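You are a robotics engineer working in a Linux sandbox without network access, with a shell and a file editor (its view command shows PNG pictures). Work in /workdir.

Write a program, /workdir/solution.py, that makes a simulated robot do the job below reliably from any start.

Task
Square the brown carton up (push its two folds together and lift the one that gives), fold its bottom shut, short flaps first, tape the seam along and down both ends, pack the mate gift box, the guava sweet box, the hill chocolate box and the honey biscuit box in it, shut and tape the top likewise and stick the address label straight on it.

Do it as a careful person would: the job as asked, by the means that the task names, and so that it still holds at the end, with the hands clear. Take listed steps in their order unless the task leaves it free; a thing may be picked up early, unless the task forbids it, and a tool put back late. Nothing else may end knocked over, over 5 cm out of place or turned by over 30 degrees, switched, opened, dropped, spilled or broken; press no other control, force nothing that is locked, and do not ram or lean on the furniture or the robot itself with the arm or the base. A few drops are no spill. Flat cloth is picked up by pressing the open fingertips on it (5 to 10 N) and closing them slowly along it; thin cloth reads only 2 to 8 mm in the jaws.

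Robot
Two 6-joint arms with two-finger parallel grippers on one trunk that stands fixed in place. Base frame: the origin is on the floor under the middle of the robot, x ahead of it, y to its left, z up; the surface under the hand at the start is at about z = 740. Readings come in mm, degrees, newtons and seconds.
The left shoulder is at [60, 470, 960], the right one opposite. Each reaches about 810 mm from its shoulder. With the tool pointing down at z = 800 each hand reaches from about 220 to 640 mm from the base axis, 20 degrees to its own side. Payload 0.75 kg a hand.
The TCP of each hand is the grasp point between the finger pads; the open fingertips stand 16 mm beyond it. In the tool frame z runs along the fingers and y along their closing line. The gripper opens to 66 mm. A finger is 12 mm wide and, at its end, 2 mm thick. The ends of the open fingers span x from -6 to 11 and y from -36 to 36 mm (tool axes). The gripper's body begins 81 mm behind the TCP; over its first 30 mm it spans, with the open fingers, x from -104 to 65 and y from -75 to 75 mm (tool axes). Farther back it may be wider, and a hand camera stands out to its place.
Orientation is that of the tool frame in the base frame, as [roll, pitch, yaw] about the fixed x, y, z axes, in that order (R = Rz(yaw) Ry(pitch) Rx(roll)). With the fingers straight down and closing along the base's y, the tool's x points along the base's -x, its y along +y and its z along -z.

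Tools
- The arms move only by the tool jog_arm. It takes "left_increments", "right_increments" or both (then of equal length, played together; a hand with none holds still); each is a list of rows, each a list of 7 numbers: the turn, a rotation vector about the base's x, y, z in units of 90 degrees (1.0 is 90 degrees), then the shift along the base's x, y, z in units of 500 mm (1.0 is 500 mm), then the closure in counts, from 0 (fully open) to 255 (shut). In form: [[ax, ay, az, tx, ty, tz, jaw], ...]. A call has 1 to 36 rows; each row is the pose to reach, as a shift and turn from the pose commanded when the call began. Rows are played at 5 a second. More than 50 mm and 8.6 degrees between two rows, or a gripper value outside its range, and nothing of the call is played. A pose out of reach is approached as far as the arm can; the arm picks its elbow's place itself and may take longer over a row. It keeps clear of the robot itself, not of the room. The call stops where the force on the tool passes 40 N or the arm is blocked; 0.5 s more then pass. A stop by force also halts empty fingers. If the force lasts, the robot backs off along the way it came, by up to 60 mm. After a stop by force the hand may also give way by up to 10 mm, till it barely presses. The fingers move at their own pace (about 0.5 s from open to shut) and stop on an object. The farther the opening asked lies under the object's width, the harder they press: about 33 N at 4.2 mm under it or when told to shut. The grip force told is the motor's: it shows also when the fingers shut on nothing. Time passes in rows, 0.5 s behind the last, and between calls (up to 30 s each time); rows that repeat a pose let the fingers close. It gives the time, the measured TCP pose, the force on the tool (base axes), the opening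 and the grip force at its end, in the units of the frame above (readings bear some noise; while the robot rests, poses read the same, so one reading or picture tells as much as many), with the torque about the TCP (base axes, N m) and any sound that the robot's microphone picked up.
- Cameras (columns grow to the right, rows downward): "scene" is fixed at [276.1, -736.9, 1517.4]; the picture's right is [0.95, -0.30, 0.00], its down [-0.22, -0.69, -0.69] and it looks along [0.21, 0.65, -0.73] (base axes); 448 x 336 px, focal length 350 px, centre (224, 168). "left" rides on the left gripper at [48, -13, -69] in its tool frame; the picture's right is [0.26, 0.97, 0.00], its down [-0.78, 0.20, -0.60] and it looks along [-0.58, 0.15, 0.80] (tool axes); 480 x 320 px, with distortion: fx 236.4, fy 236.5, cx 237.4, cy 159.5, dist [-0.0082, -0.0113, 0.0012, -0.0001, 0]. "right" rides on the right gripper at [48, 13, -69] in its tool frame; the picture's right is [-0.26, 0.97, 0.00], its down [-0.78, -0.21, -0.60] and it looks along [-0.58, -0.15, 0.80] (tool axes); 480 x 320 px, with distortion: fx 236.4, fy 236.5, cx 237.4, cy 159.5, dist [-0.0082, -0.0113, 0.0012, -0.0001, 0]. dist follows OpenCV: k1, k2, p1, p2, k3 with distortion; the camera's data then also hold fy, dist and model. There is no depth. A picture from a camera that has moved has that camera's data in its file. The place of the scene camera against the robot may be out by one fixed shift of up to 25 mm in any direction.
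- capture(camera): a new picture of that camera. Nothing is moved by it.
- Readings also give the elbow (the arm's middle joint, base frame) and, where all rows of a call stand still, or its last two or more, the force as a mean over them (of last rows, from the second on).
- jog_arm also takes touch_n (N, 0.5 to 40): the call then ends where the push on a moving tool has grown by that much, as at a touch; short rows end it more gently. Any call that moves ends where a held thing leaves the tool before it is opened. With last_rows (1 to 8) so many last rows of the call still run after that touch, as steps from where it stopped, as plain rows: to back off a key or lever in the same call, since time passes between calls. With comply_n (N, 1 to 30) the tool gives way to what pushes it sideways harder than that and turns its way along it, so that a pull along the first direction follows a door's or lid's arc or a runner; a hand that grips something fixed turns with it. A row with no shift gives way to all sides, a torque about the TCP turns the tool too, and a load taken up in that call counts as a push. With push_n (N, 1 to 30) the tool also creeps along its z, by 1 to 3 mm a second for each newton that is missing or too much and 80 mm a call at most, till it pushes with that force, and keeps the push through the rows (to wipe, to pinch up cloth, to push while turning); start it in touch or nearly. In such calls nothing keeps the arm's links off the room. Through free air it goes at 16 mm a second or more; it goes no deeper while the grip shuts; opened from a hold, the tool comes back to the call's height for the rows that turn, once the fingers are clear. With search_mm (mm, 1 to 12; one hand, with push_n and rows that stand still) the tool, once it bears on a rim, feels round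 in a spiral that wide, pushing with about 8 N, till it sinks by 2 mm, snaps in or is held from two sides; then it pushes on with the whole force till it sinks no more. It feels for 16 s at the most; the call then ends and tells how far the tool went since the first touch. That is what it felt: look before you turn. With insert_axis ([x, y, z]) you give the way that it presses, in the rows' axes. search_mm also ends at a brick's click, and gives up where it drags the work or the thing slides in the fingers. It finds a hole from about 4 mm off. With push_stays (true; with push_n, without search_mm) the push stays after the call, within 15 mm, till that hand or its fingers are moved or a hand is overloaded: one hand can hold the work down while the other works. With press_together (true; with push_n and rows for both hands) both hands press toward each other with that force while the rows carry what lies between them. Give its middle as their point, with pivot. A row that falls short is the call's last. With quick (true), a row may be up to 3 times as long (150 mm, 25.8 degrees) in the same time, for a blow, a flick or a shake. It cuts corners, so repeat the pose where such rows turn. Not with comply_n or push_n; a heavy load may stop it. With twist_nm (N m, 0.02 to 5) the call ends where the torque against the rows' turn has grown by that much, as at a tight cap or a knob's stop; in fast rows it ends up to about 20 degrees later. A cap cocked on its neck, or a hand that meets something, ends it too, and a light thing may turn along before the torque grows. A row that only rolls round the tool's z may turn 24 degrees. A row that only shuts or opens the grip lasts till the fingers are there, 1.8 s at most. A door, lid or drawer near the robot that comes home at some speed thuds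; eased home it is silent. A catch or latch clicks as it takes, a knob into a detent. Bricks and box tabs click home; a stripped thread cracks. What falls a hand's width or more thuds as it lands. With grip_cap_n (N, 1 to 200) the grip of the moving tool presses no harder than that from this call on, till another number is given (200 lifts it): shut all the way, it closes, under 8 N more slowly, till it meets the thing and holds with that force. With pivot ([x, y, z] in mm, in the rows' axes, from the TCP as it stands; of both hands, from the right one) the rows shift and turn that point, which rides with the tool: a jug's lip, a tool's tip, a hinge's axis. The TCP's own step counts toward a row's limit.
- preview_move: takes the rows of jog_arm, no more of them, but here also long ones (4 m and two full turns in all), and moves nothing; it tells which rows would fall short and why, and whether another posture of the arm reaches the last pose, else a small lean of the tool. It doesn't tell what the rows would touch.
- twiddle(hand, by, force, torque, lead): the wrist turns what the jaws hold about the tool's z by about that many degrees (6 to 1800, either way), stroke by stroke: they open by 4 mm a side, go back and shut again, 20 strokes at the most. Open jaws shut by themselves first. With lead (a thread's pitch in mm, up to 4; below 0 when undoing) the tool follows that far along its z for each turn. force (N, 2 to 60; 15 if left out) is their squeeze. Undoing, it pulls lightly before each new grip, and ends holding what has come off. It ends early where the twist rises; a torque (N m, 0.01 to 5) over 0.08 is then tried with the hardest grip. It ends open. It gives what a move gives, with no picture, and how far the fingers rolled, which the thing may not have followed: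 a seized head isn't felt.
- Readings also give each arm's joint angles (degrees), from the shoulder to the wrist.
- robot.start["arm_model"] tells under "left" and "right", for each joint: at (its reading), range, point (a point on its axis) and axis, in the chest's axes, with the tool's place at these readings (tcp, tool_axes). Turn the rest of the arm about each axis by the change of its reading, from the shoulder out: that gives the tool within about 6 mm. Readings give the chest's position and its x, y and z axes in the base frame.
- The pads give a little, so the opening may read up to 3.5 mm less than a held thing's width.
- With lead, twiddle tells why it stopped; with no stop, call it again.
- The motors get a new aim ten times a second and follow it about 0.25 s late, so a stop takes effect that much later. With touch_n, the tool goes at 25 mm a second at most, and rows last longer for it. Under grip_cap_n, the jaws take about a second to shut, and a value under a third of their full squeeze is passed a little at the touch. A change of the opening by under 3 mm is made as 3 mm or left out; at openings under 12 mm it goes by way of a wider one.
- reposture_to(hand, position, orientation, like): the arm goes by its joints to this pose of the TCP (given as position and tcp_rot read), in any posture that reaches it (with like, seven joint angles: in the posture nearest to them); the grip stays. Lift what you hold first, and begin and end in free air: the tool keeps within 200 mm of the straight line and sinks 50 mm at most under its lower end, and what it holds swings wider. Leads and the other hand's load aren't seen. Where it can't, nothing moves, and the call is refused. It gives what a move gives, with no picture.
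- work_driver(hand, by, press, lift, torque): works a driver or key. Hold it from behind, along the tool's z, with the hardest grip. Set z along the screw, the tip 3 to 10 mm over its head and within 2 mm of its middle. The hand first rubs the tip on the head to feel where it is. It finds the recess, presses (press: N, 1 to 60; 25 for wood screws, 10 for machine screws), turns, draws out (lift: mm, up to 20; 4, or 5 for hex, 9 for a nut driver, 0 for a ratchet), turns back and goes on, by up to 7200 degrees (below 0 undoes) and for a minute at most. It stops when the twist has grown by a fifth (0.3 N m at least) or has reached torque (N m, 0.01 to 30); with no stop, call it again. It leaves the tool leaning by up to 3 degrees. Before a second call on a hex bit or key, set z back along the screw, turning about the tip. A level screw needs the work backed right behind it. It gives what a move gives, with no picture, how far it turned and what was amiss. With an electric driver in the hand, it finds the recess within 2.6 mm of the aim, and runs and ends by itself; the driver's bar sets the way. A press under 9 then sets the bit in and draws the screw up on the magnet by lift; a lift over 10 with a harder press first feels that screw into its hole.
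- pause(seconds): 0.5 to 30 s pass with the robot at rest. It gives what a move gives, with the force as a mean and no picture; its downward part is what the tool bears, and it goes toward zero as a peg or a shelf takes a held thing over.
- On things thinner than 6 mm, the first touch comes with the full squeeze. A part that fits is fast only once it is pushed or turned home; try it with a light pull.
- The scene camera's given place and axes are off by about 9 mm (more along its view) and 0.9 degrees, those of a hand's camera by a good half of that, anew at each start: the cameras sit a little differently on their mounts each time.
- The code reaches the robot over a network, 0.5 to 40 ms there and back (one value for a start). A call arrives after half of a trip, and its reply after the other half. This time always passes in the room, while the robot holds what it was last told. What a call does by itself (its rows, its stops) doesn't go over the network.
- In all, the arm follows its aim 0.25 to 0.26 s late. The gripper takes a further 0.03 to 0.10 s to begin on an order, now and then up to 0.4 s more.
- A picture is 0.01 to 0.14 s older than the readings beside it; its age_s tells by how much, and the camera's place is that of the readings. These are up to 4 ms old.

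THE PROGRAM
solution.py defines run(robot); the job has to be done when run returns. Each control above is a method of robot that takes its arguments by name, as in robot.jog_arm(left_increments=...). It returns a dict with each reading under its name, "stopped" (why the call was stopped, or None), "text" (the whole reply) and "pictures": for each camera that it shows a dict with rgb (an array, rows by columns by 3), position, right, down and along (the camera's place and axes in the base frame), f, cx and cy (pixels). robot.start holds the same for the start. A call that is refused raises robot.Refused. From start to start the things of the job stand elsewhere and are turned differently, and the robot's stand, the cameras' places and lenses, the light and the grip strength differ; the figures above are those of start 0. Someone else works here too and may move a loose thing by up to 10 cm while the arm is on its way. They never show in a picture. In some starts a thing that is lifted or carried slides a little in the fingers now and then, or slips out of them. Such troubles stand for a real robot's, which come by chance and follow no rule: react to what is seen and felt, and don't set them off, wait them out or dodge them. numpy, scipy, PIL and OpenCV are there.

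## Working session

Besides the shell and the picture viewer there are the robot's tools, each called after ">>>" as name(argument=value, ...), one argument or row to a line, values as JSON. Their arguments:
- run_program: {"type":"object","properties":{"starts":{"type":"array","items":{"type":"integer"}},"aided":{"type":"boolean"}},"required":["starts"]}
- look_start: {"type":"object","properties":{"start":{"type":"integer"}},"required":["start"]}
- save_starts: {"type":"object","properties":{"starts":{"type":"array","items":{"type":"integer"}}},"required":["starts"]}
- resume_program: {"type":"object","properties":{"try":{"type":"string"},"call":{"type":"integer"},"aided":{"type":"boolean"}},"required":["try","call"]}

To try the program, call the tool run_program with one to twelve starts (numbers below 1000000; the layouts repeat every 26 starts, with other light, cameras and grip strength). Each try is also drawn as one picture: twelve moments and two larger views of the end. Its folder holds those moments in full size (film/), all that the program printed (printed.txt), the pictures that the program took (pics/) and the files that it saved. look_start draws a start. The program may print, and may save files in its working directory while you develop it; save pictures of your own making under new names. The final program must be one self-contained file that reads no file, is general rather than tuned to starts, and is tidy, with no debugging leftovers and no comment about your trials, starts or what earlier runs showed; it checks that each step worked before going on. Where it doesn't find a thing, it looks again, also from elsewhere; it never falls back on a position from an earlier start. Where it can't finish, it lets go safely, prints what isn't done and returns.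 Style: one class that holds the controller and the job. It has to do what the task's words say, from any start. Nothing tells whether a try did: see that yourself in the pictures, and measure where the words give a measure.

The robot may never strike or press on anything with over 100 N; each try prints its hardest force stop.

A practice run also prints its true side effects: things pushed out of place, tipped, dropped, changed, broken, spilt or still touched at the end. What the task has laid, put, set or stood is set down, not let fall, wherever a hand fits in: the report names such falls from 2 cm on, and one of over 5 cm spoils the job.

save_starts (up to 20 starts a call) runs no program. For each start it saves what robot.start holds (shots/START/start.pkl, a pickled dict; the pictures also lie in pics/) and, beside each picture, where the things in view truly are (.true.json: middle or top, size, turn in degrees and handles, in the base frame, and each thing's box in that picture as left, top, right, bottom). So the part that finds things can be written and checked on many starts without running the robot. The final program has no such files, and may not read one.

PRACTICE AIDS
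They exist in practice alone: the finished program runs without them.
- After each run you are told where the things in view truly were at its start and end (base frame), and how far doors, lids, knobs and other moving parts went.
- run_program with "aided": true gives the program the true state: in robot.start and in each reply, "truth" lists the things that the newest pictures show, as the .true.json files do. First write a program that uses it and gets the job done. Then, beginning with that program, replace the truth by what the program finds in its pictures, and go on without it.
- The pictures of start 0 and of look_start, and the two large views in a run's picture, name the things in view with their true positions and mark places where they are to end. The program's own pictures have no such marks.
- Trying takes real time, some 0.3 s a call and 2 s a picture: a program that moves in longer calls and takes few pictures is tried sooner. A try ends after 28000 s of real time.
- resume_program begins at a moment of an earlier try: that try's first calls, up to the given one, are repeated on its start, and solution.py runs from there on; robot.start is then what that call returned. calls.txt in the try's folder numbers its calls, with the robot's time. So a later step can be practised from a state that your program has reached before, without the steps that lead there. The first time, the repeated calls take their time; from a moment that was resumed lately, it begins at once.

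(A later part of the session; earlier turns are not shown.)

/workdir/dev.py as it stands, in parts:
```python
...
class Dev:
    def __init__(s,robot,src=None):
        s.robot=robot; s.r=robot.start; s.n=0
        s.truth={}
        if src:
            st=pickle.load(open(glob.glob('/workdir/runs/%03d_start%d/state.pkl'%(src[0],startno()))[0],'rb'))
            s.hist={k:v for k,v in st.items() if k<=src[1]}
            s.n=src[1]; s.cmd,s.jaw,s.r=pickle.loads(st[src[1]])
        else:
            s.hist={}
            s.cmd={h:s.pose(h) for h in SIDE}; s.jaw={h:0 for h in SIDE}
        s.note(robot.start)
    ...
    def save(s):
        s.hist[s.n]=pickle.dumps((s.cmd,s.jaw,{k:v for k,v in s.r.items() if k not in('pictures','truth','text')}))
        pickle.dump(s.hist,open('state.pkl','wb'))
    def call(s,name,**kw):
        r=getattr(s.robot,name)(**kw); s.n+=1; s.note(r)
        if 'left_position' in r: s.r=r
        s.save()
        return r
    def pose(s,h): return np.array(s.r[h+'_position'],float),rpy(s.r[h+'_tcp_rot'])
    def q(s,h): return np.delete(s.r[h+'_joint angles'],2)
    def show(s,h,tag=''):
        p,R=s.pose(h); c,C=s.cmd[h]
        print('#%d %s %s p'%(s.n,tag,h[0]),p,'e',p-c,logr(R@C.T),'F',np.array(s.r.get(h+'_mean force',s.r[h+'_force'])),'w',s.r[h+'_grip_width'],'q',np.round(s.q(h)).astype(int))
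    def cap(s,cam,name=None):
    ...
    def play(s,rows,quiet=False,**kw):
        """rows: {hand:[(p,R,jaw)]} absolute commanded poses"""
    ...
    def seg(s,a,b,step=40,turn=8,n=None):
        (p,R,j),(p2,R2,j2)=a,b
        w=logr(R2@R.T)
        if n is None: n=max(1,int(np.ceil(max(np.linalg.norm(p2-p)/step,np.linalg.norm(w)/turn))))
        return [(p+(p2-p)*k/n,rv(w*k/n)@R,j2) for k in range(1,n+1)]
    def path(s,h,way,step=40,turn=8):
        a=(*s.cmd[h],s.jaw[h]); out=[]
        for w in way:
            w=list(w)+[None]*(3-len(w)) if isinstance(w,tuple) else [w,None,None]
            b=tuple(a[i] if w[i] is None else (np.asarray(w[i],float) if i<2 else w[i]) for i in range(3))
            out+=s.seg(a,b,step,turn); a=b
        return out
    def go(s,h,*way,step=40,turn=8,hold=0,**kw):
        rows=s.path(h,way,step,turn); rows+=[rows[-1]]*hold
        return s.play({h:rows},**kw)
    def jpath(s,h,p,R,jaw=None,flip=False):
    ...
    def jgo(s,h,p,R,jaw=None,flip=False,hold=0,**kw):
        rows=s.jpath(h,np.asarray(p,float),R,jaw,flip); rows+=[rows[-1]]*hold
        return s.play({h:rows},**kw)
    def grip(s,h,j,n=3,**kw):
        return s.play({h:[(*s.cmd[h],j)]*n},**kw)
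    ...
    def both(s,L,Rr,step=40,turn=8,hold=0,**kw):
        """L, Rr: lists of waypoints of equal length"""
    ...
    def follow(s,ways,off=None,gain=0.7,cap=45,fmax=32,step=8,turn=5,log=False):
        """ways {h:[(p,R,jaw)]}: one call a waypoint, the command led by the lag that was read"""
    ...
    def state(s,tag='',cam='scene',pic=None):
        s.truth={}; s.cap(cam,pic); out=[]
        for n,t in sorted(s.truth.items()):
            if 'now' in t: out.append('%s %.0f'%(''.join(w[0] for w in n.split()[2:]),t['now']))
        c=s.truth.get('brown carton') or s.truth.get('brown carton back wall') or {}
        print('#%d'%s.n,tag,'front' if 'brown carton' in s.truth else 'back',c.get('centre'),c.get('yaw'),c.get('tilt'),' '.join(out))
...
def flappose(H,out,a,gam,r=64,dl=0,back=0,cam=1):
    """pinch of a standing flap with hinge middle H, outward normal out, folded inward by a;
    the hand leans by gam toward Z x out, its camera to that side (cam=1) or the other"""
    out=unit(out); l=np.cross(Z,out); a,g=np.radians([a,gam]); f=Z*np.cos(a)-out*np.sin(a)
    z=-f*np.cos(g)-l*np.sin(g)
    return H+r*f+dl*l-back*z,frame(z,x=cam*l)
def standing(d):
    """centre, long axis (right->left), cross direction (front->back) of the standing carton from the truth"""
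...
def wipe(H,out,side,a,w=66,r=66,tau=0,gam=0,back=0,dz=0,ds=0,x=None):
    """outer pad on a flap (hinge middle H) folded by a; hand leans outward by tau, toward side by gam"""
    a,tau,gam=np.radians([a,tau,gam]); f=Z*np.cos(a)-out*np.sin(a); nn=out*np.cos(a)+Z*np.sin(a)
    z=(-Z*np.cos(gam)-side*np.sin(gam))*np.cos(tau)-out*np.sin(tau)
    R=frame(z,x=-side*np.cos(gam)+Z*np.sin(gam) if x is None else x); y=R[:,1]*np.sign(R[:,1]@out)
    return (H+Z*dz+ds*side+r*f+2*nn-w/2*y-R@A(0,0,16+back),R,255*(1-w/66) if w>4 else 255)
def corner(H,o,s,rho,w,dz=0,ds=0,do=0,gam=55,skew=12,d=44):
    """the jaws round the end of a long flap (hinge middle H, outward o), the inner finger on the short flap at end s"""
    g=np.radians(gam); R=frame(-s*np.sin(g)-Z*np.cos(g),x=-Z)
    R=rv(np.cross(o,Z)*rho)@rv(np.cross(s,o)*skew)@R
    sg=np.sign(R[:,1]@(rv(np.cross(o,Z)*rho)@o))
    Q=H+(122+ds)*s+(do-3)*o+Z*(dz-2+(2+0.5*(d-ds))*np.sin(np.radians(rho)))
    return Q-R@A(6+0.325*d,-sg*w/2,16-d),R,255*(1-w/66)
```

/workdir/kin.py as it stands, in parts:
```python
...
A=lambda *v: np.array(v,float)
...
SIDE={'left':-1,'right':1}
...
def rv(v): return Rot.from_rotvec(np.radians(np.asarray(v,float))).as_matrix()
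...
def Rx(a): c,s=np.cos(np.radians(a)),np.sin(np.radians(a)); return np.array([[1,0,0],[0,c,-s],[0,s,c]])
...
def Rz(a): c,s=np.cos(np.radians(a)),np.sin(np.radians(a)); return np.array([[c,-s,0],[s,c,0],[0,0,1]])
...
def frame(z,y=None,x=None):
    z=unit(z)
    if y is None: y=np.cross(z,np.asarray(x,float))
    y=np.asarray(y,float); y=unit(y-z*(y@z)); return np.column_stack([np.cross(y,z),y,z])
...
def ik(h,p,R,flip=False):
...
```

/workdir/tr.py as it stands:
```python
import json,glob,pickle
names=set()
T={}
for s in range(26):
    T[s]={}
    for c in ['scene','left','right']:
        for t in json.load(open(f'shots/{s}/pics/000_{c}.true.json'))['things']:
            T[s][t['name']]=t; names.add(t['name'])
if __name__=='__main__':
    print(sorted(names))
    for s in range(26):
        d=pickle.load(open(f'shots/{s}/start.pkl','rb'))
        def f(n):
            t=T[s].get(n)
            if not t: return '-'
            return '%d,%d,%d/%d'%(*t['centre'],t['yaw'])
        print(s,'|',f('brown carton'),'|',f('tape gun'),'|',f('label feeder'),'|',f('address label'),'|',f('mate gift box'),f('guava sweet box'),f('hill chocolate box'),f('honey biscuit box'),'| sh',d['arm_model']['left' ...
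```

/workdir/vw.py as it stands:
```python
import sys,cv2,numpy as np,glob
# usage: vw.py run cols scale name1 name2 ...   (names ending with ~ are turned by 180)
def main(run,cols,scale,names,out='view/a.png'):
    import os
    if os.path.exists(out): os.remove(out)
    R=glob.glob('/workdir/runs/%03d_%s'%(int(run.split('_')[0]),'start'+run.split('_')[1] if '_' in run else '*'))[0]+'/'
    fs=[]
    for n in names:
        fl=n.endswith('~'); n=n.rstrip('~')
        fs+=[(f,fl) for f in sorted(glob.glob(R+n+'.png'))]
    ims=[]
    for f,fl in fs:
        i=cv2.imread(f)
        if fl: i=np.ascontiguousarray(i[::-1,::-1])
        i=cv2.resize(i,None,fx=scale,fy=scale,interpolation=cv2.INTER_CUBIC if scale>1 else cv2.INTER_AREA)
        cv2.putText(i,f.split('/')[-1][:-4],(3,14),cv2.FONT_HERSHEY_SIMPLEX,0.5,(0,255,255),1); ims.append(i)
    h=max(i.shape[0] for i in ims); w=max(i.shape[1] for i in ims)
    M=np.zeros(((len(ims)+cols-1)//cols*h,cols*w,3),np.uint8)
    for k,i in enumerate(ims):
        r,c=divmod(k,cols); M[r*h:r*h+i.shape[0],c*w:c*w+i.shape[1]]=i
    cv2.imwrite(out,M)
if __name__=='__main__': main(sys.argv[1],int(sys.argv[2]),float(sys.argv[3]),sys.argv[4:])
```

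>>> resume_program(
  try="045_start13",
  call=97,
  aided=true,
)

```text
start 13: the program ran to its end; ended at 119 s after 12 calls; force stops 0; side effects: parcel front bottom is still touched; parcel back is still touched; parcel back bottom is still touched; picture: runs/046_start13/film.png
truly, at the start (base frame, mm): brown carton middle [417.0, -67.0, 742.0], turned -90.0 degrees; mate gift box middle [360.0, 134.0, 760.0], turned 50.0 degrees; brown carton inside top [372.0, -67.0, 828.0], turned -90.0 degrees; guava sweet box middle [309.0, 264.0, 757.0], turned -138.0 degrees; hill chocolate box middle [490.0, 172.0, 753.0], turned -16.0 degrees; honey biscuit box middle [434.0, 314.0, 760.0], turned -30.0 degrees; address label middle [613.0, 115.0, 815.0], turned -76.0 degrees; brown carton left bottom flap middle [327.0, -31.0, 749.0], turned to 0.0 degrees (shut 90.0, open 0.0); brown carton front bottom flap middle [323.0, -66.0, 742.0], turned to 0.0 degrees (shut 90.0, open 0.0); brown carton left wall middle [417.0, -32.0, 749.0], turned to 2.0 degrees (shut 90.0, open 0.0); brown carton left top flap middle [507.0, -32.0, 749.0], turned to 0.0 degrees (shut 90.0, open 0.0); brown carton back bottom flap middle [322.0, -236.0, 752.0], turned to 0.0 degrees (shut 90.0, open 0.0); brown carton front top flap middle [510.0, -68.0, 742.0], turned to 0.0 degrees (shut 90.0, open 0.0); brown carton back wall middle [416.0, -237.0, 752.0], turned to 178.0 degrees (shut 90.0, open 0.0); brown carton back top flap middle [509.0, -237.0, 752.0], turned to 0.0 degrees (shut 90.0, open 0.0); label feeder middle [638.0, 121.0, 777.0], turned -76.0 degrees
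truly, at the end (base frame, mm): brown carton middle [307.0, -5.0, 876.0], turned -94.0 degrees; mate gift box middle [362.0, 169.0, 760.0], turned 35.0 degrees; brown carton inside top [393.0, -11.0, 922.0], turned -94.0 degrees; guava sweet box middle [309.0, 264.0, 757.0], turned -138.0 degrees; hill chocolate box middle [490.0, 172.0, 753.0], turned -16.0 degrees; honey biscuit box middle [434.0, 314.0, 760.0], turned -30.0 degrees; address label middle [613.0, 115.0, 815.0], turned -76.0 degrees; brown carton front bottom flap middle [323.0, -6.0, 967.0], turned to 24.0 degrees (shut 90.0, open 0.0); brown carton back wall middle [480.0, -23.0, 879.0], turned to 92.4 degrees (shut 90.0, open 0.0); brown carton back bottom flap middle [478.0, -23.0, 973.0], turned to -0.3 degrees (shut 90.0, open 0.0); brown carton right bottom flap middle [389.0, -94.0, 933.0], turned to 78.6 degrees (shut 90.0, open 0.0); brown carton right wall middle [386.0, -136.0, 878.0], turned to 87.6 degrees (shut 90.0, open 0.0); brown carton back top flap middle [481.0, -23.0, 786.0], turned to 0.7 degrees (shut 90.0, open 0.0); brown carton left bottom flap middle [396.0, 65.0, 926.0], turned to 88.4 degrees (shut 90.0, open 0.0); brown carton right top flap middle [388.0, -136.0, 788.0], turned to 0.0 degrees (shut 90.0, open 0.0); brown carton front top flap middle [304.0, -5.0, 783.0], turned to -6.5 degrees (shut 90.0, open 0.0)
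truly, parts that move: brown carton left bottom flap turns from 90 (shut) to 0 (open) degrees: 0 at the start, 0 to 109.2 on the way, 88.4 at the end; brown carton front bottom flap turns from 90 (shut) to 0 (open) degrees: 0 at the start, -1.4 to 48.2 on the way, 24 at the end; brown carton left wall turns from 90 (shut) to 0 (open) degrees: 2 at the start, 2 to 87.8 on the way, 87.7 at the end; brown carton left top flap turns from 90 (shut) to 0 (open) degrees: 0 at the start, 0 to 0.1 on the way, 0.1 at the end; brown carton back bottom flap turns from 90 (shut) to 0 (open) degrees: 0 at the start, -0.3 to 0.4 on the way, -0.3 at the end; brown carton front top flap turns from 90 (shut) to 0 (open) degrees: 0 at the start, -6.5 to 6 on the way, -6.5 at the end; brown carton back wall turns from 90 (shut) to 0 (open) degrees: 178 at the start, 92.2 to 178 on the way, 92.4 at the end; brown carton back top flap turns from 90 (shut) to 0 (open) degrees: 0 at the start, 0 to 1.4 on the way, 0.7 at the end
#100 in front [277.0, -41.0, 876.0] -79.0 90 bbf 0 btf 1 bw 92 fbf 20 lbf 88 lw 88 rbf 78 rtf 0 rw 88
   #101 l miss [-8.3 -1.5 -2. ] off [4.2 0.8 1. ] F [-5.   8.5 -2.8]
   #101 r miss [  6.5  -2.9 -15.9] off [-3.3  1.4  8. ] F [12.4  4.2 -1.9]
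   #102 l miss [-7.7 -3.6 -1. ] off [8.  2.6 1.5] F [-6.6  7.4 -2.4]
   #102 r miss [  4.2  -1.8 -11.3] off [-5.4  2.3 13.6] F [13.9  4.6 -4. ]
   #103 l miss [-18.3  -9.    0.1] off [17.1  7.1  1.5] F [-10.6   6.4  -0.1]
   #103 r miss [ 4.  -2.5 -8.2] off [-7.4  3.6 17.7] F [15.6  5.4 -5.1]
#104 40 front [289.0, -4.0, 878.0] -90.0 90 bbf 0 btf 1 bw 92 fbf 22 lbf 88 lw 88 rbf 78 rtf 0 rw 88
   #105 l miss [-22.8 -10.8   2.3] off [28.6 12.5  0.3] F [-13.5   8.1   0.8]
   #105 r miss [10.6 -8.3 -5.9] off [-12.7   7.7  20.7] F [17.8  4.9 -0.6]
   #106 l miss [-29.4 -15.    6.1] off [40.8 18.8 -2.6] F [-18.3   7.1   5.7]
   #106 r miss [ 13.8 -11.8  -4.8] off [-19.6  13.6  23.1] F [23.8  3.5 -7.3]
#107 64 front [303.0, -4.0, 878.0] -93.0 90 bbf -0 btf 1 bw 92 fbf 23 ftf -2 lbf 88 rbf 78 rtf 0 rw 88
   #108 l miss [-33.4 -20.2  13.6] off [39.8 20.  -6.5] F [-22.    7.4  13. ]
   #108 r miss [ 17.2 -16.1  -4.5] off [-28.2  21.7  25.3] F [28.5  1.8 -9.6]
   follow ended
#109 90 front [307.0, -5.0, 876.0] -94.0 89 bbf -0 btf 1 bw 92 fbf 24 ftf -6 lbf 88 rbf 79 rtf 0 rw 88
```

```bash
cd /workdir; cat > /tmp/t.py <<'EOF'
import sys; sys.path.insert(0,'/workdir')
from dev import *
for cy,yaw in ((-60,-20),(-60,0),(-60,20),(-60,35),(-60,50)):
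  c,n=A(373.5,cy,927),Rz(yaw)@X; l=np.cross(Z,n)
  for h in SIDE:
    for sg in (1,-1):
        out=sg*n; Q=[]
        for rho in (0,25,50,75):
            p,R,j=corner(c+87*out,out,-SIDE[h]*l,rho,20)
            q=ik(h,p,R); Q.append(None if q is None else np.round(q[2:]).astype(int))
        print(yaw,h,'back ' if sg>0 else 'front',*Q)
EOF
python3 /tmp/t.py; python3 vw.py 46 3 1.2 b0 b1 b3
```

```text
-20 left back  None [  50   55   67 -117] [  72   68   47 -152] [ 85 100  38 158]
-20 left front [ 111   77   44 -112] [ 97  62  62 -79] [ 85  61  81 -56] [ 74  66  96 -36]
-20 right back  [ 114   76   47 -115] [ 122   86   28 -140] [129 140  17 153] [ 135 -174   34   92]
-20 right front [ 140 -165   13  168] [137 103  21 -88] [133  93  42 -66] [131  95  62 -54]
0 left back  [ 71  61  61 -97] [  85   64   41 -120] [  97   88   23 -162] [105 148  25 121]
0 left front [ 120  105   19 -119] [112  76  37 -74] [104  74  57 -55] [ 98  80  73 -40]
0 right back  [  89   62   67 -111] [ 102   68   49 -136] [ 113   92   35 -176] [123 132  37 128]
0 right front [ 139  100   31 -126] [130  75  48 -87] [121  70  66 -66] [115  73  82 -50]
20 left back  [  99   75   37 -102] [ 105   77   17 -120] [ 111 -167    8  108] [ 115 -145   30   70]
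20 left front [ 117 -115   12  123] [115  94  11 -72] [113  95  32 -56] [112 103  51 -47]
20 right back  [  55   54   89 -106] [  76   58   70 -133] [  92   73   54 -167] [103  99  50 150]
20 right front [ 126   73   55 -123] [114  59  70 -91] [102  56  86 -68] [ 93  58 101 -49]
35 left back  [ 113   96   19 -110] [ 114 -113    3   84] [ 114 -104   24   60] [ 114 -112   44   51]
35 left front [106 -82  29 104] [109 -84   9 122] [113 127  13 -74] [115 129  35 -60]
35 right back  None [  48   54   87 -130] [  71   65   69 -163] [ 85  84  62 160]
35 right front [ 111   61   70 -124] [ 97  50  85 -94] [ 84  48 102 -70] [ 73  52 117 -48]
50 left back  [ 120 -166    7  167] [115 -85  23  72] [111 -85  43  55] [107 -91  60  43]
50 left front [ 89 -68  47 100] [ 98 -71  28 120] [ 106 -118   11 -175] [112 173  25 -90]
50 right back  None None [  41   60   87 -156] [ 62  75  76 169]
50 right front [  92   52   85 -125] [ 77  44 100 -97] [ 61  42 118 -72] [ 45  50 134 -44]
```

View /workdir/view/a.png

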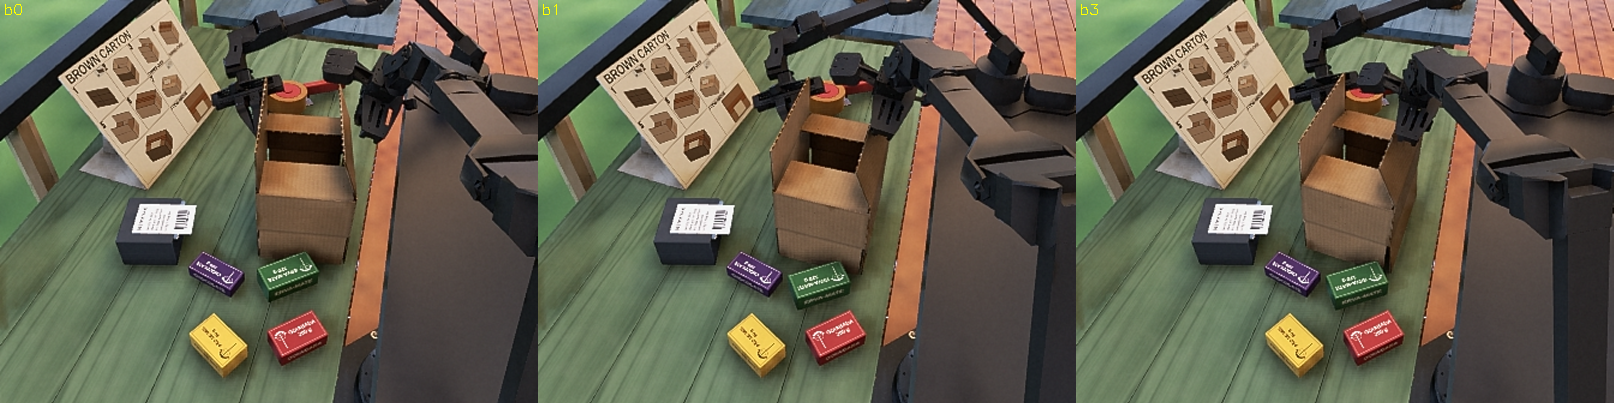

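```bash
cd /workdir; cat > solution.py <<'EOF'
import sys; sys.path.insert(0,'/workdir')
from dev import *
def run(robot):
    d=Dev(robot,(42,80))
    c0={h:d.c(h) for h in SIDE}
    def up(t): d.both(*[[c0[h]+Z*110] for h in SIDE],step=25,quiet=True); d.state(t)
    def down(t,dz=0): d.both(*[[c0[h]+Z*dz] for h in SIDE],step=25,quiet=True); d.state(t)
    d.call('pause',seconds=30); d.state('held'); up('after 30 s')
    d.call('pause',seconds=10); d.state('10 s later')
    for k in range(3): down('down'); up('up')
    down('down')
    d.both(*[[(c0[h]-Z*25-SIDE[h]*Y*25,Rx(SIDE[h]*-12)@d.cmd[h][1],255)] for h in SIDE],step=8); d.state('deep')
    d.both(*[[c0[h]-Z*40-SIDE[h]*Y*45] for h in SIDE],step=8); d.state('deep')
    d.both(*[[c0[h]] for h in SIDE],step=25,quiet=True); up('up')
EOF
python3 dry.py 13 42 80
```

```text
calls 27 time 57 pics 13
```

>>> resume_program(
  try="042_start13",
  call=80,
  aided=true,
)

```text
start 13: the program ran to its end; ended at 147 s after 27 calls; force stops 1, the hardest at 40 N; side effects: none; picture: runs/047_start13/film.png
truly, at the start (base frame, mm): brown carton middle [417.0, -67.0, 742.0], turned -90.0 degrees; mate gift box middle [360.0, 134.0, 760.0], turned 50.0 degrees; brown carton inside top [372.0, -67.0, 828.0], turned -90.0 degrees; guava sweet box middle [309.0, 264.0, 757.0], turned -138.0 degrees; hill chocolate box middle [490.0, 172.0, 753.0], turned -16.0 degrees; honey biscuit box middle [434.0, 314.0, 760.0], turned -30.0 degrees; address label middle [613.0, 115.0, 815.0], turned -76.0 degrees; brown carton left bottom flap middle [327.0, -31.0, 749.0], turned to 0.0 degrees (shut 90.0, open 0.0); brown carton front bottom flap middle [323.0, -66.0, 742.0], turned to 0.0 degrees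 (shut 90.0, open 0.0); brown carton left wall middle [417.0, -32.0, 749.0], turned to 2.0 degrees (shut 90.0, open 0.0); brown carton left top flap middle [507.0, -32.0, 749.0], turned to 0.0 degrees (shut 90.0, open 0.0); brown carton back bottom flap middle [322.0, -236.0, 752.0], turned to 0.0 degrees (shut 90.0, open 0.0); brown carton front top flap middle [510.0, -68.0, 742.0], turned to 0.0 degrees (shut 90.0, open 0.0); brown carton back wall middle [416.0, -237.0, 752.0], turned to 178.0 degrees (shut 90.0, open 0.0); brown carton back top flap middle [509.0, -237.0, 752.0], turned to 0.0 degrees (shut 90.0, open 0.0); label feeder middle [638.0, 121.0, 777.0], turned -76.0 degrees
truly, at the end (base frame, mm): brown carton middle [269.0, -61.0, 876.0], turned -96.0 degrees; mate gift box middle [360.0, 134.0, 760.0], turned 50.0 degrees; brown carton inside top [356.0, -71.0, 921.0], turned -96.0 degrees; guava sweet box middle [309.0, 264.0, 757.0], turned -138.0 degrees; hill chocolate box middle [490.0, 172.0, 753.0], turned -16.0 degrees; honey biscuit box middle [434.0, 314.0, 760.0], turned -30.0 degrees; address label middle [613.0, 115.0, 815.0], turned -76.0 degrees; brown carton right bottom flap middle [348.0, -153.0, 926.0], turned to 86.9 degrees (shut 90.0, open 0.0); brown carton left bottom flap middle [362.0, 5.0, 931.0], turned to 80.3 degrees (shut 90.0, open 0.0); brown carton back bottom flap middle [440.0, -87.0, 970.0], turned to 1.4 degrees (shut 90.0, open 0.0); brown carton right wall middle [342.0, -195.0, 876.0], turned to 87.8 degrees (shut 90.0, open 0.0); brown carton left wall middle [369.0, 47.0, 876.0], turned to 87.8 degrees (shut 90.0, open 0.0); brown carton front bottom flap middle [268.0, -61.0, 970.0], turned to -1.4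 degrees (shut 90.0, open 0.0); brown carton back wall middle [441.0, -87.0, 876.0], turned to 92.2 degrees (shut 90.0, open 0.0); brown carton right top flap middle [342.0, -195.0, 787.0], turned to -0.0 degrees (shut 90.0, open 0.0); brown carton left top flap middle [369.0, 47.0, 787.0], turned to -0.0 degrees (shut 90.0, open 0.0)
truly, parts that move: brown carton left bottom flap turns from 90 (shut) to 0 (open) degrees: 0 at the start, 0 to 137.5 on the way, 80.3 at the end; brown carton front bottom flap turns from 90 (shut) to 0 (open) degrees: 0 at the start, -1.5 to 0 on the way, -1.4 at the end; brown carton left wall turns from 90 (shut) to 0 (open) degrees: 2 at the start, 2 to 87.8 on the way, 87.8 at the end; brown carton left top flap turns from 90 (shut) to 0 (open) degrees: 0 at the start, 0 to 0 on the way, -0 at the end; brown carton back bottom flap turns from 90 (shut) to 0 (open) degrees: 0 at the start, -1.9 to 1.5 on the way, 1.4 at the end; brown carton front top flap turns from 90 (shut) to 0 (open) degrees: 0 at the start, -0.1 to 5 on the way, -0.1 at the end; brown carton back wall turns from 90 (shut) to 0 (open) degrees: 178 at the start, 92.2 to 178 on the way, 92.2 at the end; brown carton back top flap turns from 90 (shut) to 0 (open) degrees: 0 at the start, -3.6 to 7.5 on the way, -1 at the end
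#82 held front [287.0, -60.0, 876.0] -94.0 90 bbf 0 btf 4 bw 93 fbf -1 lbf 128 ltf -0 lw 87 rbf 122 rtf -0 rw 87
#84 after 30 s front [285.0, -62.0, 876.0] -95.0 90 bbf 0 bw 92 fbf -1 lbf 77 ltf -0 lw 88 rbf 74 rtf -0 rw 88
#86 10 s later front [285.0, -62.0, 876.0] -95.0 90 bbf 0 bw 92 fbf -1 lbf 77 ltf -0 lw 88 rbf 74 rtf -0 rw 88
#88 down front [287.0, -62.0, 876.0] -95.0 90 bbf 0 btf 2 bw 92 fbf -1 lbf 128 ltf -0 lw 88 rbf 122 rtf -0 rw 88
#90 up front [280.0, -63.0, 876.0] -96.0 90 bbf 0 bw 92 fbf -1 lbf 77 ltf -0 lw 88 rbf 74 rtf -0 rw 88
#92 down front [282.0, -63.0, 876.0] -96.0 90 bbf 0 btf 1 bw 92 fbf -1 lbf 128 ltf -0 lw 88 rbf 122 rtf -0 rw 88
#94 up front [275.0, -62.0, 876.0] -96.0 90 bbf 0 bw 92 fbf -1 lbf 77 ltf -0 lw 88 rbf 74 rtf -0 rw 88
#96 down front [278.0, -62.0, 876.0] -96.0 90 bbf 0 btf 1 bw 92 fbf -1 lbf 129 ltf -0 lw 88 rbf 122 rtf -0 rw 88
#98 up front [271.0, -61.0, 876.0] -97.0 90 bbf 0 bw 92 fbf -1 lbf 77 ltf -0 lw 88 rbf 74 rtf -0 rw 88
#100 down front [274.0, -61.0, 876.0] -97.0 90 bbf 0 btf 1 bw 92 fbf -1 lbf 129 ltf -0 lw 88 rbf 122 rtf -0 rw 88
#101  l p [390.   22.9 911.4] e [ -6.7 -19.2  21.7] [-4.1 -2.5 -1.1] F [ 0.1 -8.3  8.8] w 0.0 q [52 27 84  5 44 51]
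#101  r p [ 387.4 -158.5  899.7] e [ 5.7 18.1 24.7] [ 5.2 -2.6 -1.7] F [-4.   3.7 14. ] w 0.0 q [ 39  11 112  17  34  29]
#102 deep front [270.0, -60.0, 876.0] -96.0 90 bbf 1 btf -2 bw 92 fbf -1 lbf 138 ltf -0 lw 88 rbf 134 rtf -0 rw 88
  STOP stopped in row 4 (right hand): the force on the tool passed its limit at 40 N (the readings are from after the stop); the commanded pose is now the measured one
#103  l p [385.4  22.2 914. ] e [0. 0. 0.] [0. 0. 0.] F [-1.8  2.2  1.4] w 0.0 q [52 25 87  6 39 49]
#103  r p [ 383.6 -156.1  901.5] e [0. 0. 0.] [0. 0. 0.] F [-2.1 -1.2  0.2] w 0.0 q [ 40  10 113  20  32  24]
#104 deep front [266.0, -59.0, 876.0] -96.0 90 bbf 2 btf -4 bw 93 fbf -1 lbf 134 ltf -0 lw 87 rbf 130 rtf -0 rw 87
#107 up front [269.0, -61.0, 876.0] -96.0 90 bbf 1 bw 92 fbf -1 lbf 80 ltf -0 lw 88 rbf 87 rtf -0 rw 88
```

```bash
cd /workdir; cat > solution.py <<'EOF'
import sys; sys.path.insert(0,'/workdir')
from dev import *
def run(robot):
    d=Dev(robot,(47,84))
    c,n=A(371.5,-71,927),Rz(-5)@X; l=np.cross(Z,n)
    def P(h,rho,w,**k):
        out=-SIDE[h]*n
        return corner(c+87*out,out,-SIDE[h]*l,rho,w,d=36,**k)
    d.both(*[[d.c(h)+Z*50-SIDE[h]*Y*60] for h in SIDE],quiet=True)
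    d.play({h:d.jpath(h,*P(h,10,66,dz=100,ds=60,do=-25)) for h in SIDE},quiet=True)
    d.both(*[[P(h,10,66,dz=50,ds=15,do=-25),P(h,10,66,dz=35,do=-25),P(h,10,50,dz=-8,do=-18)] for h in SIDE],step=20,quiet=True); d.state('down',pic='a1')
    for k,(rho,w) in enumerate(((20,20),(35,16),(52,14))):
        d.both(*[[P(h,rho,w,dz=-8,do=-3)] for h in SIDE],step=15,turn=5,quiet=k<2); d.state('%d'%rho,pic='a%d'%(k+2))
    d.call('pause',seconds=4)
    d.both(*[[P(h,38,30,dz=0,do=-8),P(h,38,44,dz=0,ds=70,do=-14),P(h,30,44,dz=70,ds=90)] for h in SIDE],step=15,turn=5,quiet=True); d.state('out',pic='a7')
    try: c,l,n=standing(d); n=np.cross(l,Z); c=c+927*Z; print(c,l)
    except Exception: pass
    def P(h,a,w,**k):
        out=SIDE[h]*n
        return wipe(c+87*out,out,-SIDE[h]*l,a,w,gam=48,ds=5,**k)
    d.play({h:d.jpath(h,*P(h,0,60,back=150,dz=20)) for h in SIDE},quiet=True)
    d.both(*[[P(h,0,60,back=b) for b in (70,0)] for h in SIDE],step=20,quiet=True); d.state('in',pic='b0')
    off=None
    for k,seq in enumerate([((15,44),(25,40),(35,36)),((46,36),(60,36)),((75,34),(90,30),)]):
        off=d.follow({h:[P(h,a,w,tau=max(0,a)/6,r=62) for a,w in seq] for h in SIDE},off,log=k>0,gain=0.5,fmax=26); d.state('%d'%seq[-1][0],pic='b%d'%(k+1))
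        if not off: break
EOF
python3 dry.py 13 47 84
```

```text
calls 26 time 32 pics 9
```

>>> resume_program(
  try="047_start13",
  call=84,
  aided=true,
)

```text
start 13: the program ran to its end; ended at 152 s after 23 calls; force stops 0; side effects: parcel back bottom is still touched; parcel front bottom is still touched; picture: runs/048_start13/film.png
truly, at the start (base frame, mm): brown carton middle [417.0, -67.0, 742.0], turned -90.0 degrees; mate gift box middle [360.0, 134.0, 760.0], turned 50.0 degrees; brown carton inside top [372.0, -67.0, 828.0], turned -90.0 degrees; guava sweet box middle [309.0, 264.0, 757.0], turned -138.0 degrees; hill chocolate box middle [490.0, 172.0, 753.0], turned -16.0 degrees; honey biscuit box middle [434.0, 314.0, 760.0], turned -30.0 degrees; address label middle [613.0, 115.0, 815.0], turned -76.0 degrees; brown carton left bottom flap middle [327.0, -31.0, 749.0], turned to 0.0 degrees (shut 90.0, open 0.0); brown carton front bottom flap middle [323.0, -66.0, 742.0], turned to 0.0 degrees (shut 90.0, open 0.0); brown carton left wall middle [417.0, -32.0, 749.0], turned to 2.0 degrees (shut 90.0, open 0.0); brown carton left top flap middle [507.0, -32.0, 749.0], turned to 0.0 degrees (shut 90.0, open 0.0); brown carton back bottom flap middle [322.0, -236.0, 752.0], turned to 0.0 degrees (shut 90.0, open 0.0); brown carton front top flap middle [510.0, -68.0, 742.0], turned to 0.0 degrees (shut 90.0, open 0.0); brown carton back wall middle [416.0, -237.0, 752.0], turned to 178.0 degrees (shut 90.0, open 0.0); brown carton back top flap middle [509.0, -237.0, 752.0], turned to 0.0 degrees (shut 90.0, open 0.0); label feeder middle [638.0, 121.0, 777.0], turned -76.0 degrees
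truly, at the end (base frame, mm): brown carton middle [265.0, -50.0, 876.0], turned -91.0 degrees; mate gift box middle [361.0, 137.0, 760.0], turned 50.0 degrees; brown carton inside top [351.0, -51.0, 921.0], turned -91.0 degrees; guava sweet box middle [309.0, 264.0, 757.0], turned -138.0 degrees; hill chocolate box middle [490.0, 172.0, 753.0], turned -16.0 degrees; honey biscuit box middle [434.0, 314.0, 760.0], turned -30.0 degrees; address label middle [613.0, 115.0, 815.0], turned -76.0 degrees; brown carton front bottom flap middle [277.0, -50.0, 968.0], turned to 17.4 degrees (shut 90.0, open 0.0); brown carton back bottom flap middle [425.0, -52.0, 968.0], turned to 17.4 degrees (shut 90.0, open 0.0); brown carton right bottom flap middle [350.0, -130.0, 930.0], turned to 81.3 degrees (shut 90.0, open 0.0); brown carton left bottom flap middle [352.0, 28.0, 930.0], turned to 81.4 degrees (shut 90.0, open 0.0); brown carton back wall middle [438.0, -52.0, 876.0], turned to 90.1 degrees (shut 90.0, open 0.0); brown carton right wall middle [350.0, -173.0, 876.0], turned to 89.9 degrees (shut 90.0, open 0.0); brown carton left wall middle [353.0, 71.0, 876.0], turned to 89.9 degrees (shut 90.0, open 0.0); brown carton front top flap middle [266.0, -50.0, 783.0], turned to 2.2 degrees (shut 90.0, open 0.0); brown carton back top flap middle [438.0, -52.0, 783.0], turned to -0.0 degrees (shut 90.0, open 0.0)
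truly, parts that move: brown carton left bottom flap turns from 90 (shut) to 0 (open) degrees: 0 at the start, 0 to 128.1 on the way, 81.4 at the end; brown carton front bottom flap turns from 90 (shut) to 0 (open) degrees: 0 at the start, -1.5 to 29.6 on the way, 17.4 at the end; brown carton left wall turns from 90 (shut) to 0 (open) degrees: 2 at the start, 2 to 89.9 on the way, 89.9 at the end; brown carton left top flap turns from 90 (shut) to 0 (open) degrees: 0 at the start, 0 to 1.5 on the way, 1.5 at the end; brown carton back bottom flap turns from 90 (shut) to 0 (open) degrees: 0 at the start, 0 to 25.4 on the way, 17.4 at the end; brown carton front top flap turns from 90 (shut) to 0 (open) degrees: 0 at the start, 0 to 2.3 on the way, 2.2 at the end; brown carton back wall turns from 90 (shut) to 0 (open) degrees: 178 at the start, 90.1 to 178 on the way, 90.1 at the end; brown carton back top flap turns from 90 (shut) to 0 (open) degrees: 0 at the start, -0.1 to 1.4 on the way, -0 at the end
#88 down front [286.0, -62.0, 876.0] -95.0 90 bbf 0 bw 92 fbf -1 lbf 114 ltf -0 lw 88 rbf 109 rtf -0 rw 88
#90 20 front [281.0, -64.0, 876.0] -94.0 90 bbf 0 btf 0 bw 91 fbf 1 lbf 110 ltf -0 lw 89 rbf 107 rw 89
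#92 35 front [282.0, -64.0, 876.0] -94.0 90 bbf 14 btf 0 bw 91 fbf 15 lbf 104 ltf -0 lw 89 rbf 100 rw 89
  STOP stopped in row 4 (right hand): the held thing left the tool; the commanded pose is now the measured one
#93  l p [459.7  14.7 943.3] e [0. 0. 0.] [0. 0. 0.] F [-0.1  1.1  0.5] w 13.8 q [  39   30   90   77   33 -152]
#93  r p [ 287.  -153.4  941.6] e [0. 0. 0.] [0. 0. 0.] F [-0.6 -0.3  1.9] w 14.0 q [ 28   8 127  77  62 -72]
#94 52 front [280.0, -65.0, 876.0] -92.0 90 bbf 25 bw 92 fbf 30 lbf 97 ltf -0 lw 88 rbf 94 rtf -0 rw 88
#97 out front [270.0, -42.0, 876.0] -90.0 90 bbf 9 bw 91 fbf 11 lbf 82 ltf 2 lw 89 rbf 80 rtf 0 rw 89
[357.  -43.8 927. ] [0. 1. 0.]
#100 in front [270.0, -42.0, 876.0] -90.0 90 bbf 9 btf 1 bw 91 fbf 11 ftf 2 lbf 82 lw 89 rbf 80 rw 89
#104 35 front [265.0, -48.0, 876.0] -90.0 90 bbf 14 btf 0 bw 90 fbf 15 ftf 2 lbf 81 lw 90 rbf 80 rw 90
   #105 l miss [-26.3 -13.8  12.3] off [ 25.3  14.2 -18.4] F [-11.9   2.1  14. ]
   #105 r miss [22.  -7.5 11.9] off [-25.4   8.6  -8.1] F [19.2  8.7  8. ]
   #106 l miss [-33.5 -18.   19.1] off [ 34.1  18.8 -22.6] F [-20.3   9.3  21.7]
   #106 r miss [28.5 -8.1 22. ] off [-39.   12.4 -18.8] F [24.9  6.  16.7]
   follow ended
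#107 60 front [265.0, -50.0, 876.0] -91.0 90 bbf 17 btf -0 bw 90 fbf 17 ftf 2 lbf 81 lw 90 rbf 81 rw 90
```

```bash
cd /workdir; python3 - <<'EOF'
s=open('dev.py').read()
s=s.replace("""            s.save()
            if r['stopped']: break
""","""            s.save()
            if r['stopped'] and 'held thing left' in r['stopped'] and s.loose:
                k=int(re.search(r'row (\\d+)',r['stopped']).group(1)); rest={h:v[min(a+k-1,n-1):] for h,v in rows.items()}
                m=max(len(s.seg((*s.cmd[h],0),v[0],20,6)) for h,v in rest.items())
                return s.play({h:s.seg((*s.cmd[h],0),v[0],n=m)+v[1:] for h,v in rest.items()},quiet,**kw)
            if r['stopped']: break
""")
s=s.replace("s.robot=robot; s.r=robot.start; s.n=0","s.robot=robot; s.r=robot.start; s.n=0; s.loose=True")
open('dev.py','w').write(s)
s=open('solution.py').read()
s=s.replace("d.jpath(h,*P(h,10,66,dz=100,ds=60,do=-25))","d.jpath(h,*P(h,10,66,dz=100,ds=60,do=-25),flip=h=='left')")
s=s.replace("((20,20),(35,16),(52,14))","((20,20),(42,16),(64,14))").replace("d=36,","d=32,")
s=s.replace("P(h,38,30,dz=0,do=-8),P(h,38,44,dz=0,ds=70,do=-14)","P(h,50,30,dz=0,do=-8),P(h,45,44,dz=0,ds=70,do=-14)").replace("d.call('pause',seconds=4)","d.call('pause',seconds=6); d.state('held')")
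s=s.replace("P(h,0,60,back","P(h,10,60,back").replace("((15,44),(25,40),(35,36))","((25,44),(35,36))")
open('solution.py','w').write(s)
EOF
python3 dry.py 13 47 84
```

```text
calls 26 time 35 pics 10
```

>>> resume_program(
  try="047_start13",
  call=84,
  aided=true,
)

```text
start 13: the program crashed; ended at 149 s after 17 calls; force stops 0; side effects: none; picture: runs/049_start13/film.png
truly, at the start (base frame, mm): brown carton middle [417.0, -67.0, 742.0], turned -90.0 degrees; mate gift box middle [360.0, 134.0, 760.0], turned 50.0 degrees; brown carton inside top [372.0, -67.0, 828.0], turned -90.0 degrees; guava sweet box middle [309.0, 264.0, 757.0], turned -138.0 degrees; hill chocolate box middle [490.0, 172.0, 753.0], turned -16.0 degrees; honey biscuit box middle [434.0, 314.0, 760.0], turned -30.0 degrees; address label middle [613.0, 115.0, 815.0], turned -76.0 degrees; brown carton left bottom flap middle [327.0, -31.0, 749.0], turned to 0.0 degrees (shut 90.0, open 0.0); brown carton front bottom flap middle [323.0, -66.0, 742.0], turned to 0.0 degrees (shut 90.0, open 0.0); brown carton left wall middle [417.0, -32.0, 749.0], turned to 2.0 degrees (shut 90.0, open 0.0); brown carton left top flap middle [507.0, -32.0, 749.0], turned to 0.0 degrees (shut 90.0, open 0.0); brown carton back bottom flap middle [322.0, -236.0, 752.0], turned to 0.0 degrees (shut 90.0, open 0.0); brown carton front top flap middle [510.0, -68.0, 742.0], turned to 0.0 degrees (shut 90.0, open 0.0); brown carton back wall middle [416.0, -237.0, 752.0], turned to 178.0 degrees (shut 90.0, open 0.0); brown carton back top flap middle [509.0, -237.0, 752.0], turned to 0.0 degrees (shut 90.0, open 0.0); label feeder middle [638.0, 121.0, 777.0], turned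 -76.0 degrees
truly, at the end (base frame, mm): brown carton middle [247.0, -129.0, 876.0], turned -85.0 degrees; mate gift box middle [360.0, 134.0, 760.0], turned 50.0 degrees; brown carton inside top [333.0, -122.0, 921.0], turned -85.0 degrees; guava sweet box middle [309.0, 264.0, 757.0], turned -138.0 degrees; hill chocolate box middle [490.0, 172.0, 753.0], turned -16.0 degrees; honey biscuit box middle [434.0, 314.0, 760.0], turned -30.0 degrees; address label middle [613.0, 115.0, 815.0], turned -76.0 degrees; brown carton right bottom flap middle [340.0, -201.0, 929.0], turned to 81.9 degrees (shut 90.0, open 0.0); brown carton back bottom flap middle [406.0, -116.0, 968.0], turned to 18.2 degrees (shut 90.0, open 0.0); brown carton front bottom flap middle [259.0, -128.0, 969.0], turned to 16.4 degrees (shut 90.0, open 0.0); brown carton right wall middle [343.0, -243.0, 876.0], turned to 90.0 degrees (shut 90.0, open 0.0); brown carton back wall middle [420.0, -114.0, 876.0], turned to 90.0 degrees (shut 90.0, open 0.0); brown carton left bottom flap middle [327.0, -43.0, 929.0], turned to 82.4 degrees (shut 90.0, open 0.0); brown carton right top flap middle [343.0, -243.0, 787.0], turned to -0.0 degrees (shut 90.0, open 0.0); brown carton left wall middle [323.0, 0.0, 876.0], turned to 90.0 degrees (shut 90.0, open 0.0); brown carton back top flap middle [421.0, -114.0, 783.0], turned to -1.2 degrees (shut 90.0, open 0.0)
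truly, parts that move: brown carton left bottom flap turns from 90 (shut) to 0 (open) degrees: 0 at the start, 0 to 128.1 on the way, 82.4 at the end; brown carton front bottom flap turns from 90 (shut) to 0 (open) degrees: 0 at the start, -1.5 to 44.4 on the way, 16.4 at the end; brown carton left wall turns from 90 (shut) to 0 (open) degrees: 2 at the start, 2 to 90 on the way, 90 at the end; brown carton left top flap turns from 90 (shut) to 0 (open) degrees: 0 at the start, 0 to 0 on the way, -0 at the end; brown carton back bottom flap turns from 90 (shut) to 0 (open) degrees: 0 at the start, 0 to 44.3 on the way, 18.2 at the end; brown carton front top flap turns from 90 (shut) to 0 (open) degrees: 0 at the start, 0 to 1.4 on the way, 1.4 at the end; brown carton back wall turns from 90 (shut) to 0 (open) degrees: 178 at the start, 90 to 178 on the way, 90 at the end; brown carton back top flap turns from 90 (shut) to 0 (open) degrees: 0 at the start, -1.2 to 0 on the way, -1.2 at the end
#88 down front [285.0, -62.0, 876.0] -95.0 90 bbf 0 bw 92 fbf -1 lbf 113 ltf -0 lw 88 rbf 109 rtf -0 rw 88
#90 20 front [287.0, -64.0, 876.0] -96.0 90 bbf 2 bw 91 fbf -1 lbf 110 ltf -0 lw 89 rbf 105 rtf -0 rw 89
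#92 42 front [285.0, -65.0, 876.0] -95.0 90 bbf 22 bw 92 fbf 23 lbf 100 ltf -0 lw 88 rbf 97 rtf -0 rw 88
  STOP stopped in row 3 (right hand): the held thing left the tool; the commanded pose is now the measured one
  STOP stopped in row 3 (left hand): the held thing left the tool; the commanded pose is now the measured one
#95  l p [455.6  13.8 947.5] e [-2.3 -6.5 10.5] [-0.9 -1.1 -0.9] F [ 3.1 -3.5  7.4] w 14.0 q [ 42  27  99 -66 -26 -22]
#95  r p [ 290.  -163.   943.4] e [ 4.9 -0.7  6.4] [ 0.9 -0.9 -0.9] F [-1.7 -1.2  7.1] w 13.3 q [ 25  12 124  75  72 -61]
#96 64 front [282.0, -70.0, 876.0] -95.0 90 bbf 44 bw 91 fbf 44 lbf 90 ltf -0 lw 89 rbf 89 rtf -0 rw 89
#98 held front [282.0, -70.0, 876.0] -95.0 90 bbf 44 bw 91 fbf 44 lbf 90 ltf -0 lw 89 rbf 89 rtf -0 rw 89
#100 out back [420.0, -114.0, 876.0] None None bbf 18 bw 90 fbf 16 lbf 82 ltf -0 lw 90 rbf 82 rtf -0 rw 90
[ 333.2 -121.5  927. ] [-0.1  1.   0. ]
   ['left hand out of reach, approached as far as the arm can: row 16 (row 16: joint 6 at its end (1 is at the shoulder); short by 5.0 mm and 9.0 degrees)']
Traceback (most recent call last):
  File "solution.py", line 21, in run
    d.play({h:d.jpath(h,*P(h,10,60,back=150,dz=20)) for h in SIDE},quiet=True)
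    ~~~~~~^^^^^^^^^^^^^^^^^^^^^^^^^^^^^^^^^^^^^^^^^^^^^^^^^^^^^^^^^^^^^^^^^^^^
  File "/workdir/dev.py", line 60, in play
    if any('out of reach' in l for l in extra): raise RuntimeError('out of reach')
                                                ^^^^^^^^^^^^^^^^^^^^^^^^^^^^^^^^^^
RuntimeError: out of reach
```

```bash
cd /workdir; cat >> dev.py <<'EOF'
def pliers(H,o,s,rho,w,u=45,dz=0,ds=0,gam=55,d=28):
    """as corner, but rolling about the inner finger's back, which rests on the rim u from the long wall"""
    g=np.radians(gam); R=frame(-s*np.sin(g)-Z*np.cos(g),x=-Z); T=rv(np.cross(o,Z)*rho)
    R=T@rv(np.cross(s,o)*(10+rho/8))@R; sg=np.sign(R[:,1]@(T@o))
    return H+(122+ds)*s-u*o+Z*(dz-2)-R@A(6+0.325*d,-sg*(w/2+2+0.46*d),16-d),R,255*(1-w/66)
EOF
cat > solution.py <<'EOF'
import sys; sys.path.insert(0,'/workdir')
from dev import *
def run(robot):
    d=Dev(robot,(47,84))
    c,n=A(371.5,-71,927),Rz(-5)@X; l=np.cross(Z,n)
    d.both(*[[d.c(h)+Z*70-SIDE[h]*Y*60] for h in SIDE],quiet=True)
    d.go('left',d.c('left')+Y*150,quiet=True)
    G=lambda c,n,back=0: flappose(c-87*n,-n,0,-15,r=60,back=back,cam=-1)
    d.jgo('right',*G(c,n,80),0,quiet=True); d.go('right',G(c,n),step=25,quiet=True); d.grip('right',255)
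    c2=A(395,-100,930)
    d.go('right',*[G(c+(c2-c)*k/5,Rz(-5+50*k/5)@X) for k in range(1,6)],step=15,turn=5,hold=1,quiet=True); d.grip('right',0,quiet=True)
    d.go('right',G(c2,Rz(45)@X,90),quiet=True); d.state('moved',pic='a0')
    try: c,l,n=standing(d)
    except Exception: c,l=c2*A(1,1,0),Rz(45)@Y
    n=np.cross(l,Z); c=c+927*Z; print(c,l)
    def P(h,rho,w,**k):
        out=-SIDE[h]*n
        return pliers(c+87*out,out,-SIDE[h]*l,rho,w,**k)
    d.go('right',d.c('right')+A(60,-120,30),quiet=True)
    d.play({h:d.jpath(h,*P(h,25,66,dz=90,ds=70,u=35)) for h in SIDE},quiet=True)
    d.both(*[[P(h,20,66,dz=45,ds=25,u=38),P(h,18,66,dz=30,u=38),P(h,18,66,dz=-15,u=42)] for h in SIDE],step=20); d.state('down',pic='a1')
    for k,(rho,w,u) in enumerate(((30,58,47),(45,40,52),(60,20,52),(72,9,50))):
        d.both(*[[P(h,rho,w,dz=-15,u=u)] for h in SIDE],step=15,turn=4,quiet=k<2); d.state('%d'%rho,pic='a%d'%(k+2))
EOF
python3 dry.py 13 47 84
```

```text
  UNREACHABLE right [ 286.6  -42.8 1064.3] None
calls 2 time 2 pics 0Traceback (most recent call last):
  File "/workdir/dry.py", line 48, in <module>
    with contextlib.redirect_stdout(buf): runpy.run_path('/workdir/solution.py')['run'](m)
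                                          ~~~~~~~~~~~~~~~~~~~~~~~~~~~~~~~~~~~~~~~~~~~~~^^^
  File "/workdir/solution.py", line 9, in run
    d.jgo('right',*G(c,n,80),0,quiet=True); d.go('right',G(c,n),step=25,quiet=True); d.grip('right',255)
    ~~~~~^^^^^^^^^^^^^^^^^^^^^^^^^^^^^^^^^
  File "/workdir/dev.py", line 96, in jgo
    rows=s.jpath(h,np.asarray(p,float),R,jaw,flip); rows+=[rows[-1]]*hold
  File "/workdir/dev.py", line 92, in jpath
    P=[fk(h,q0+(q1-q0)*k/n) for k in range(0,n+1)]
                ~~^~~
TypeError: unsupported operand type(s) for -: 'NoneType' and 'float'
```

```bash
cd /workdir; sed -i 's/0,-15,r=60,back=back,cam=-1/0,18,r=66,dl=20,back=back,cam=1/' solution.py; python3 dry.py 13 47 84
```

```text
DRY: out of reach in call 20 left [452. -54. 923.] [  51.   35.   87.  130.   10. -220.]
calls 21 time 25 pics 6
```

```bash
cd /workdir; cat > /tmp/t.py <<'EOF'
import sys; sys.path.insert(0,'/workdir')
from dev import *
for z in (927,844):
 for yaw in (35,45,55):
  c,n=A(395,-100,z),Rz(yaw)@X; l=np.cross(Z,n)
  for h in SIDE:
        out=-SIDE[h]*n; Q=[]
        for rho,w in ((18,66),(30,58),(45,40),(60,20),(72,9)):
            p,R,j=pliers(c+87*out,out,-SIDE[h]*l,rho,w)
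            q=ik(h,p,R); Q.append(None if q is None else np.round(q[2:]).astype(int))
        print(z,yaw,h,*Q)
EOF
python3 /tmp/t.py
```

```text
927 35 left [104  28   5 -52] [103 -56   9  24] [103 -79  20  37] [103 -89  31  36] [102 -94  40  33]
927 35 right [  97   49   87 -103] [ 89  46  93 -89] [ 77  45 103 -73] [ 65  45 112 -57] [ 56  47 120 -44]
927 45 left [106 -70  12  55] [104 -71  21  48] [101 -75  33  42] [ 98 -79  44  35] [ 96 -83  52  30]
927 45 right [  84   45   96 -105] [ 75  42 103 -91] [ 61  42 114 -73] [ 45  44 125 -55] [ 28  49 135 -38]
927 55 left [106 -73  25  69] [101 -69  35  56] [ 95 -69  46  45] [ 90 -71  57  35] [ 86 -74  64  28]
927 55 right [  68   41  107 -106] [ 58  40 115 -92] [ 39  41 127 -72] None None
844 35 left [107 165   9 171] [ 107 -138   11  107] [ 106 -114   21   74] [ 105 -108   33   60] [ 104 -107   42   51]
844 35 right [ 100   50   78 -113] [ 92  46  85 -98] [ 80  43  95 -80] [ 68  43 105 -64] [ 58  43 114 -51]
844 45 left [ 110 -130   14  117] [ 107 -106   21   85] [104 -95  32  65] [100 -92  43  53] [ 97 -91  52  44]
844 45 right [  87   44   88 -113] [ 79  41  95 -98] [ 65  39 105 -81] [ 49  40 117 -63] [ 32  43 128 -47]
844 55 left [ 109 -102   24  101] [105 -89  32  79] [ 98 -81  43  61] [ 92 -79  54  48] [ 87 -79  62  39]
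844 55 right [  72   40   99 -113] [ 62  37 106 -99] [ 45  37 118 -81] None None
```

```bash
cd /workdir; sed -i 's/c2=A(395,-100,930)/c2=A(376,-100,930)/' solution.py; python3 dry.py 13 47 84
```

```text
DRY: out of reach in call 20 left [452. -54. 923.] [  51.   35.   87.  130.   10. -220.]
calls 21 time 25 pics 6
```

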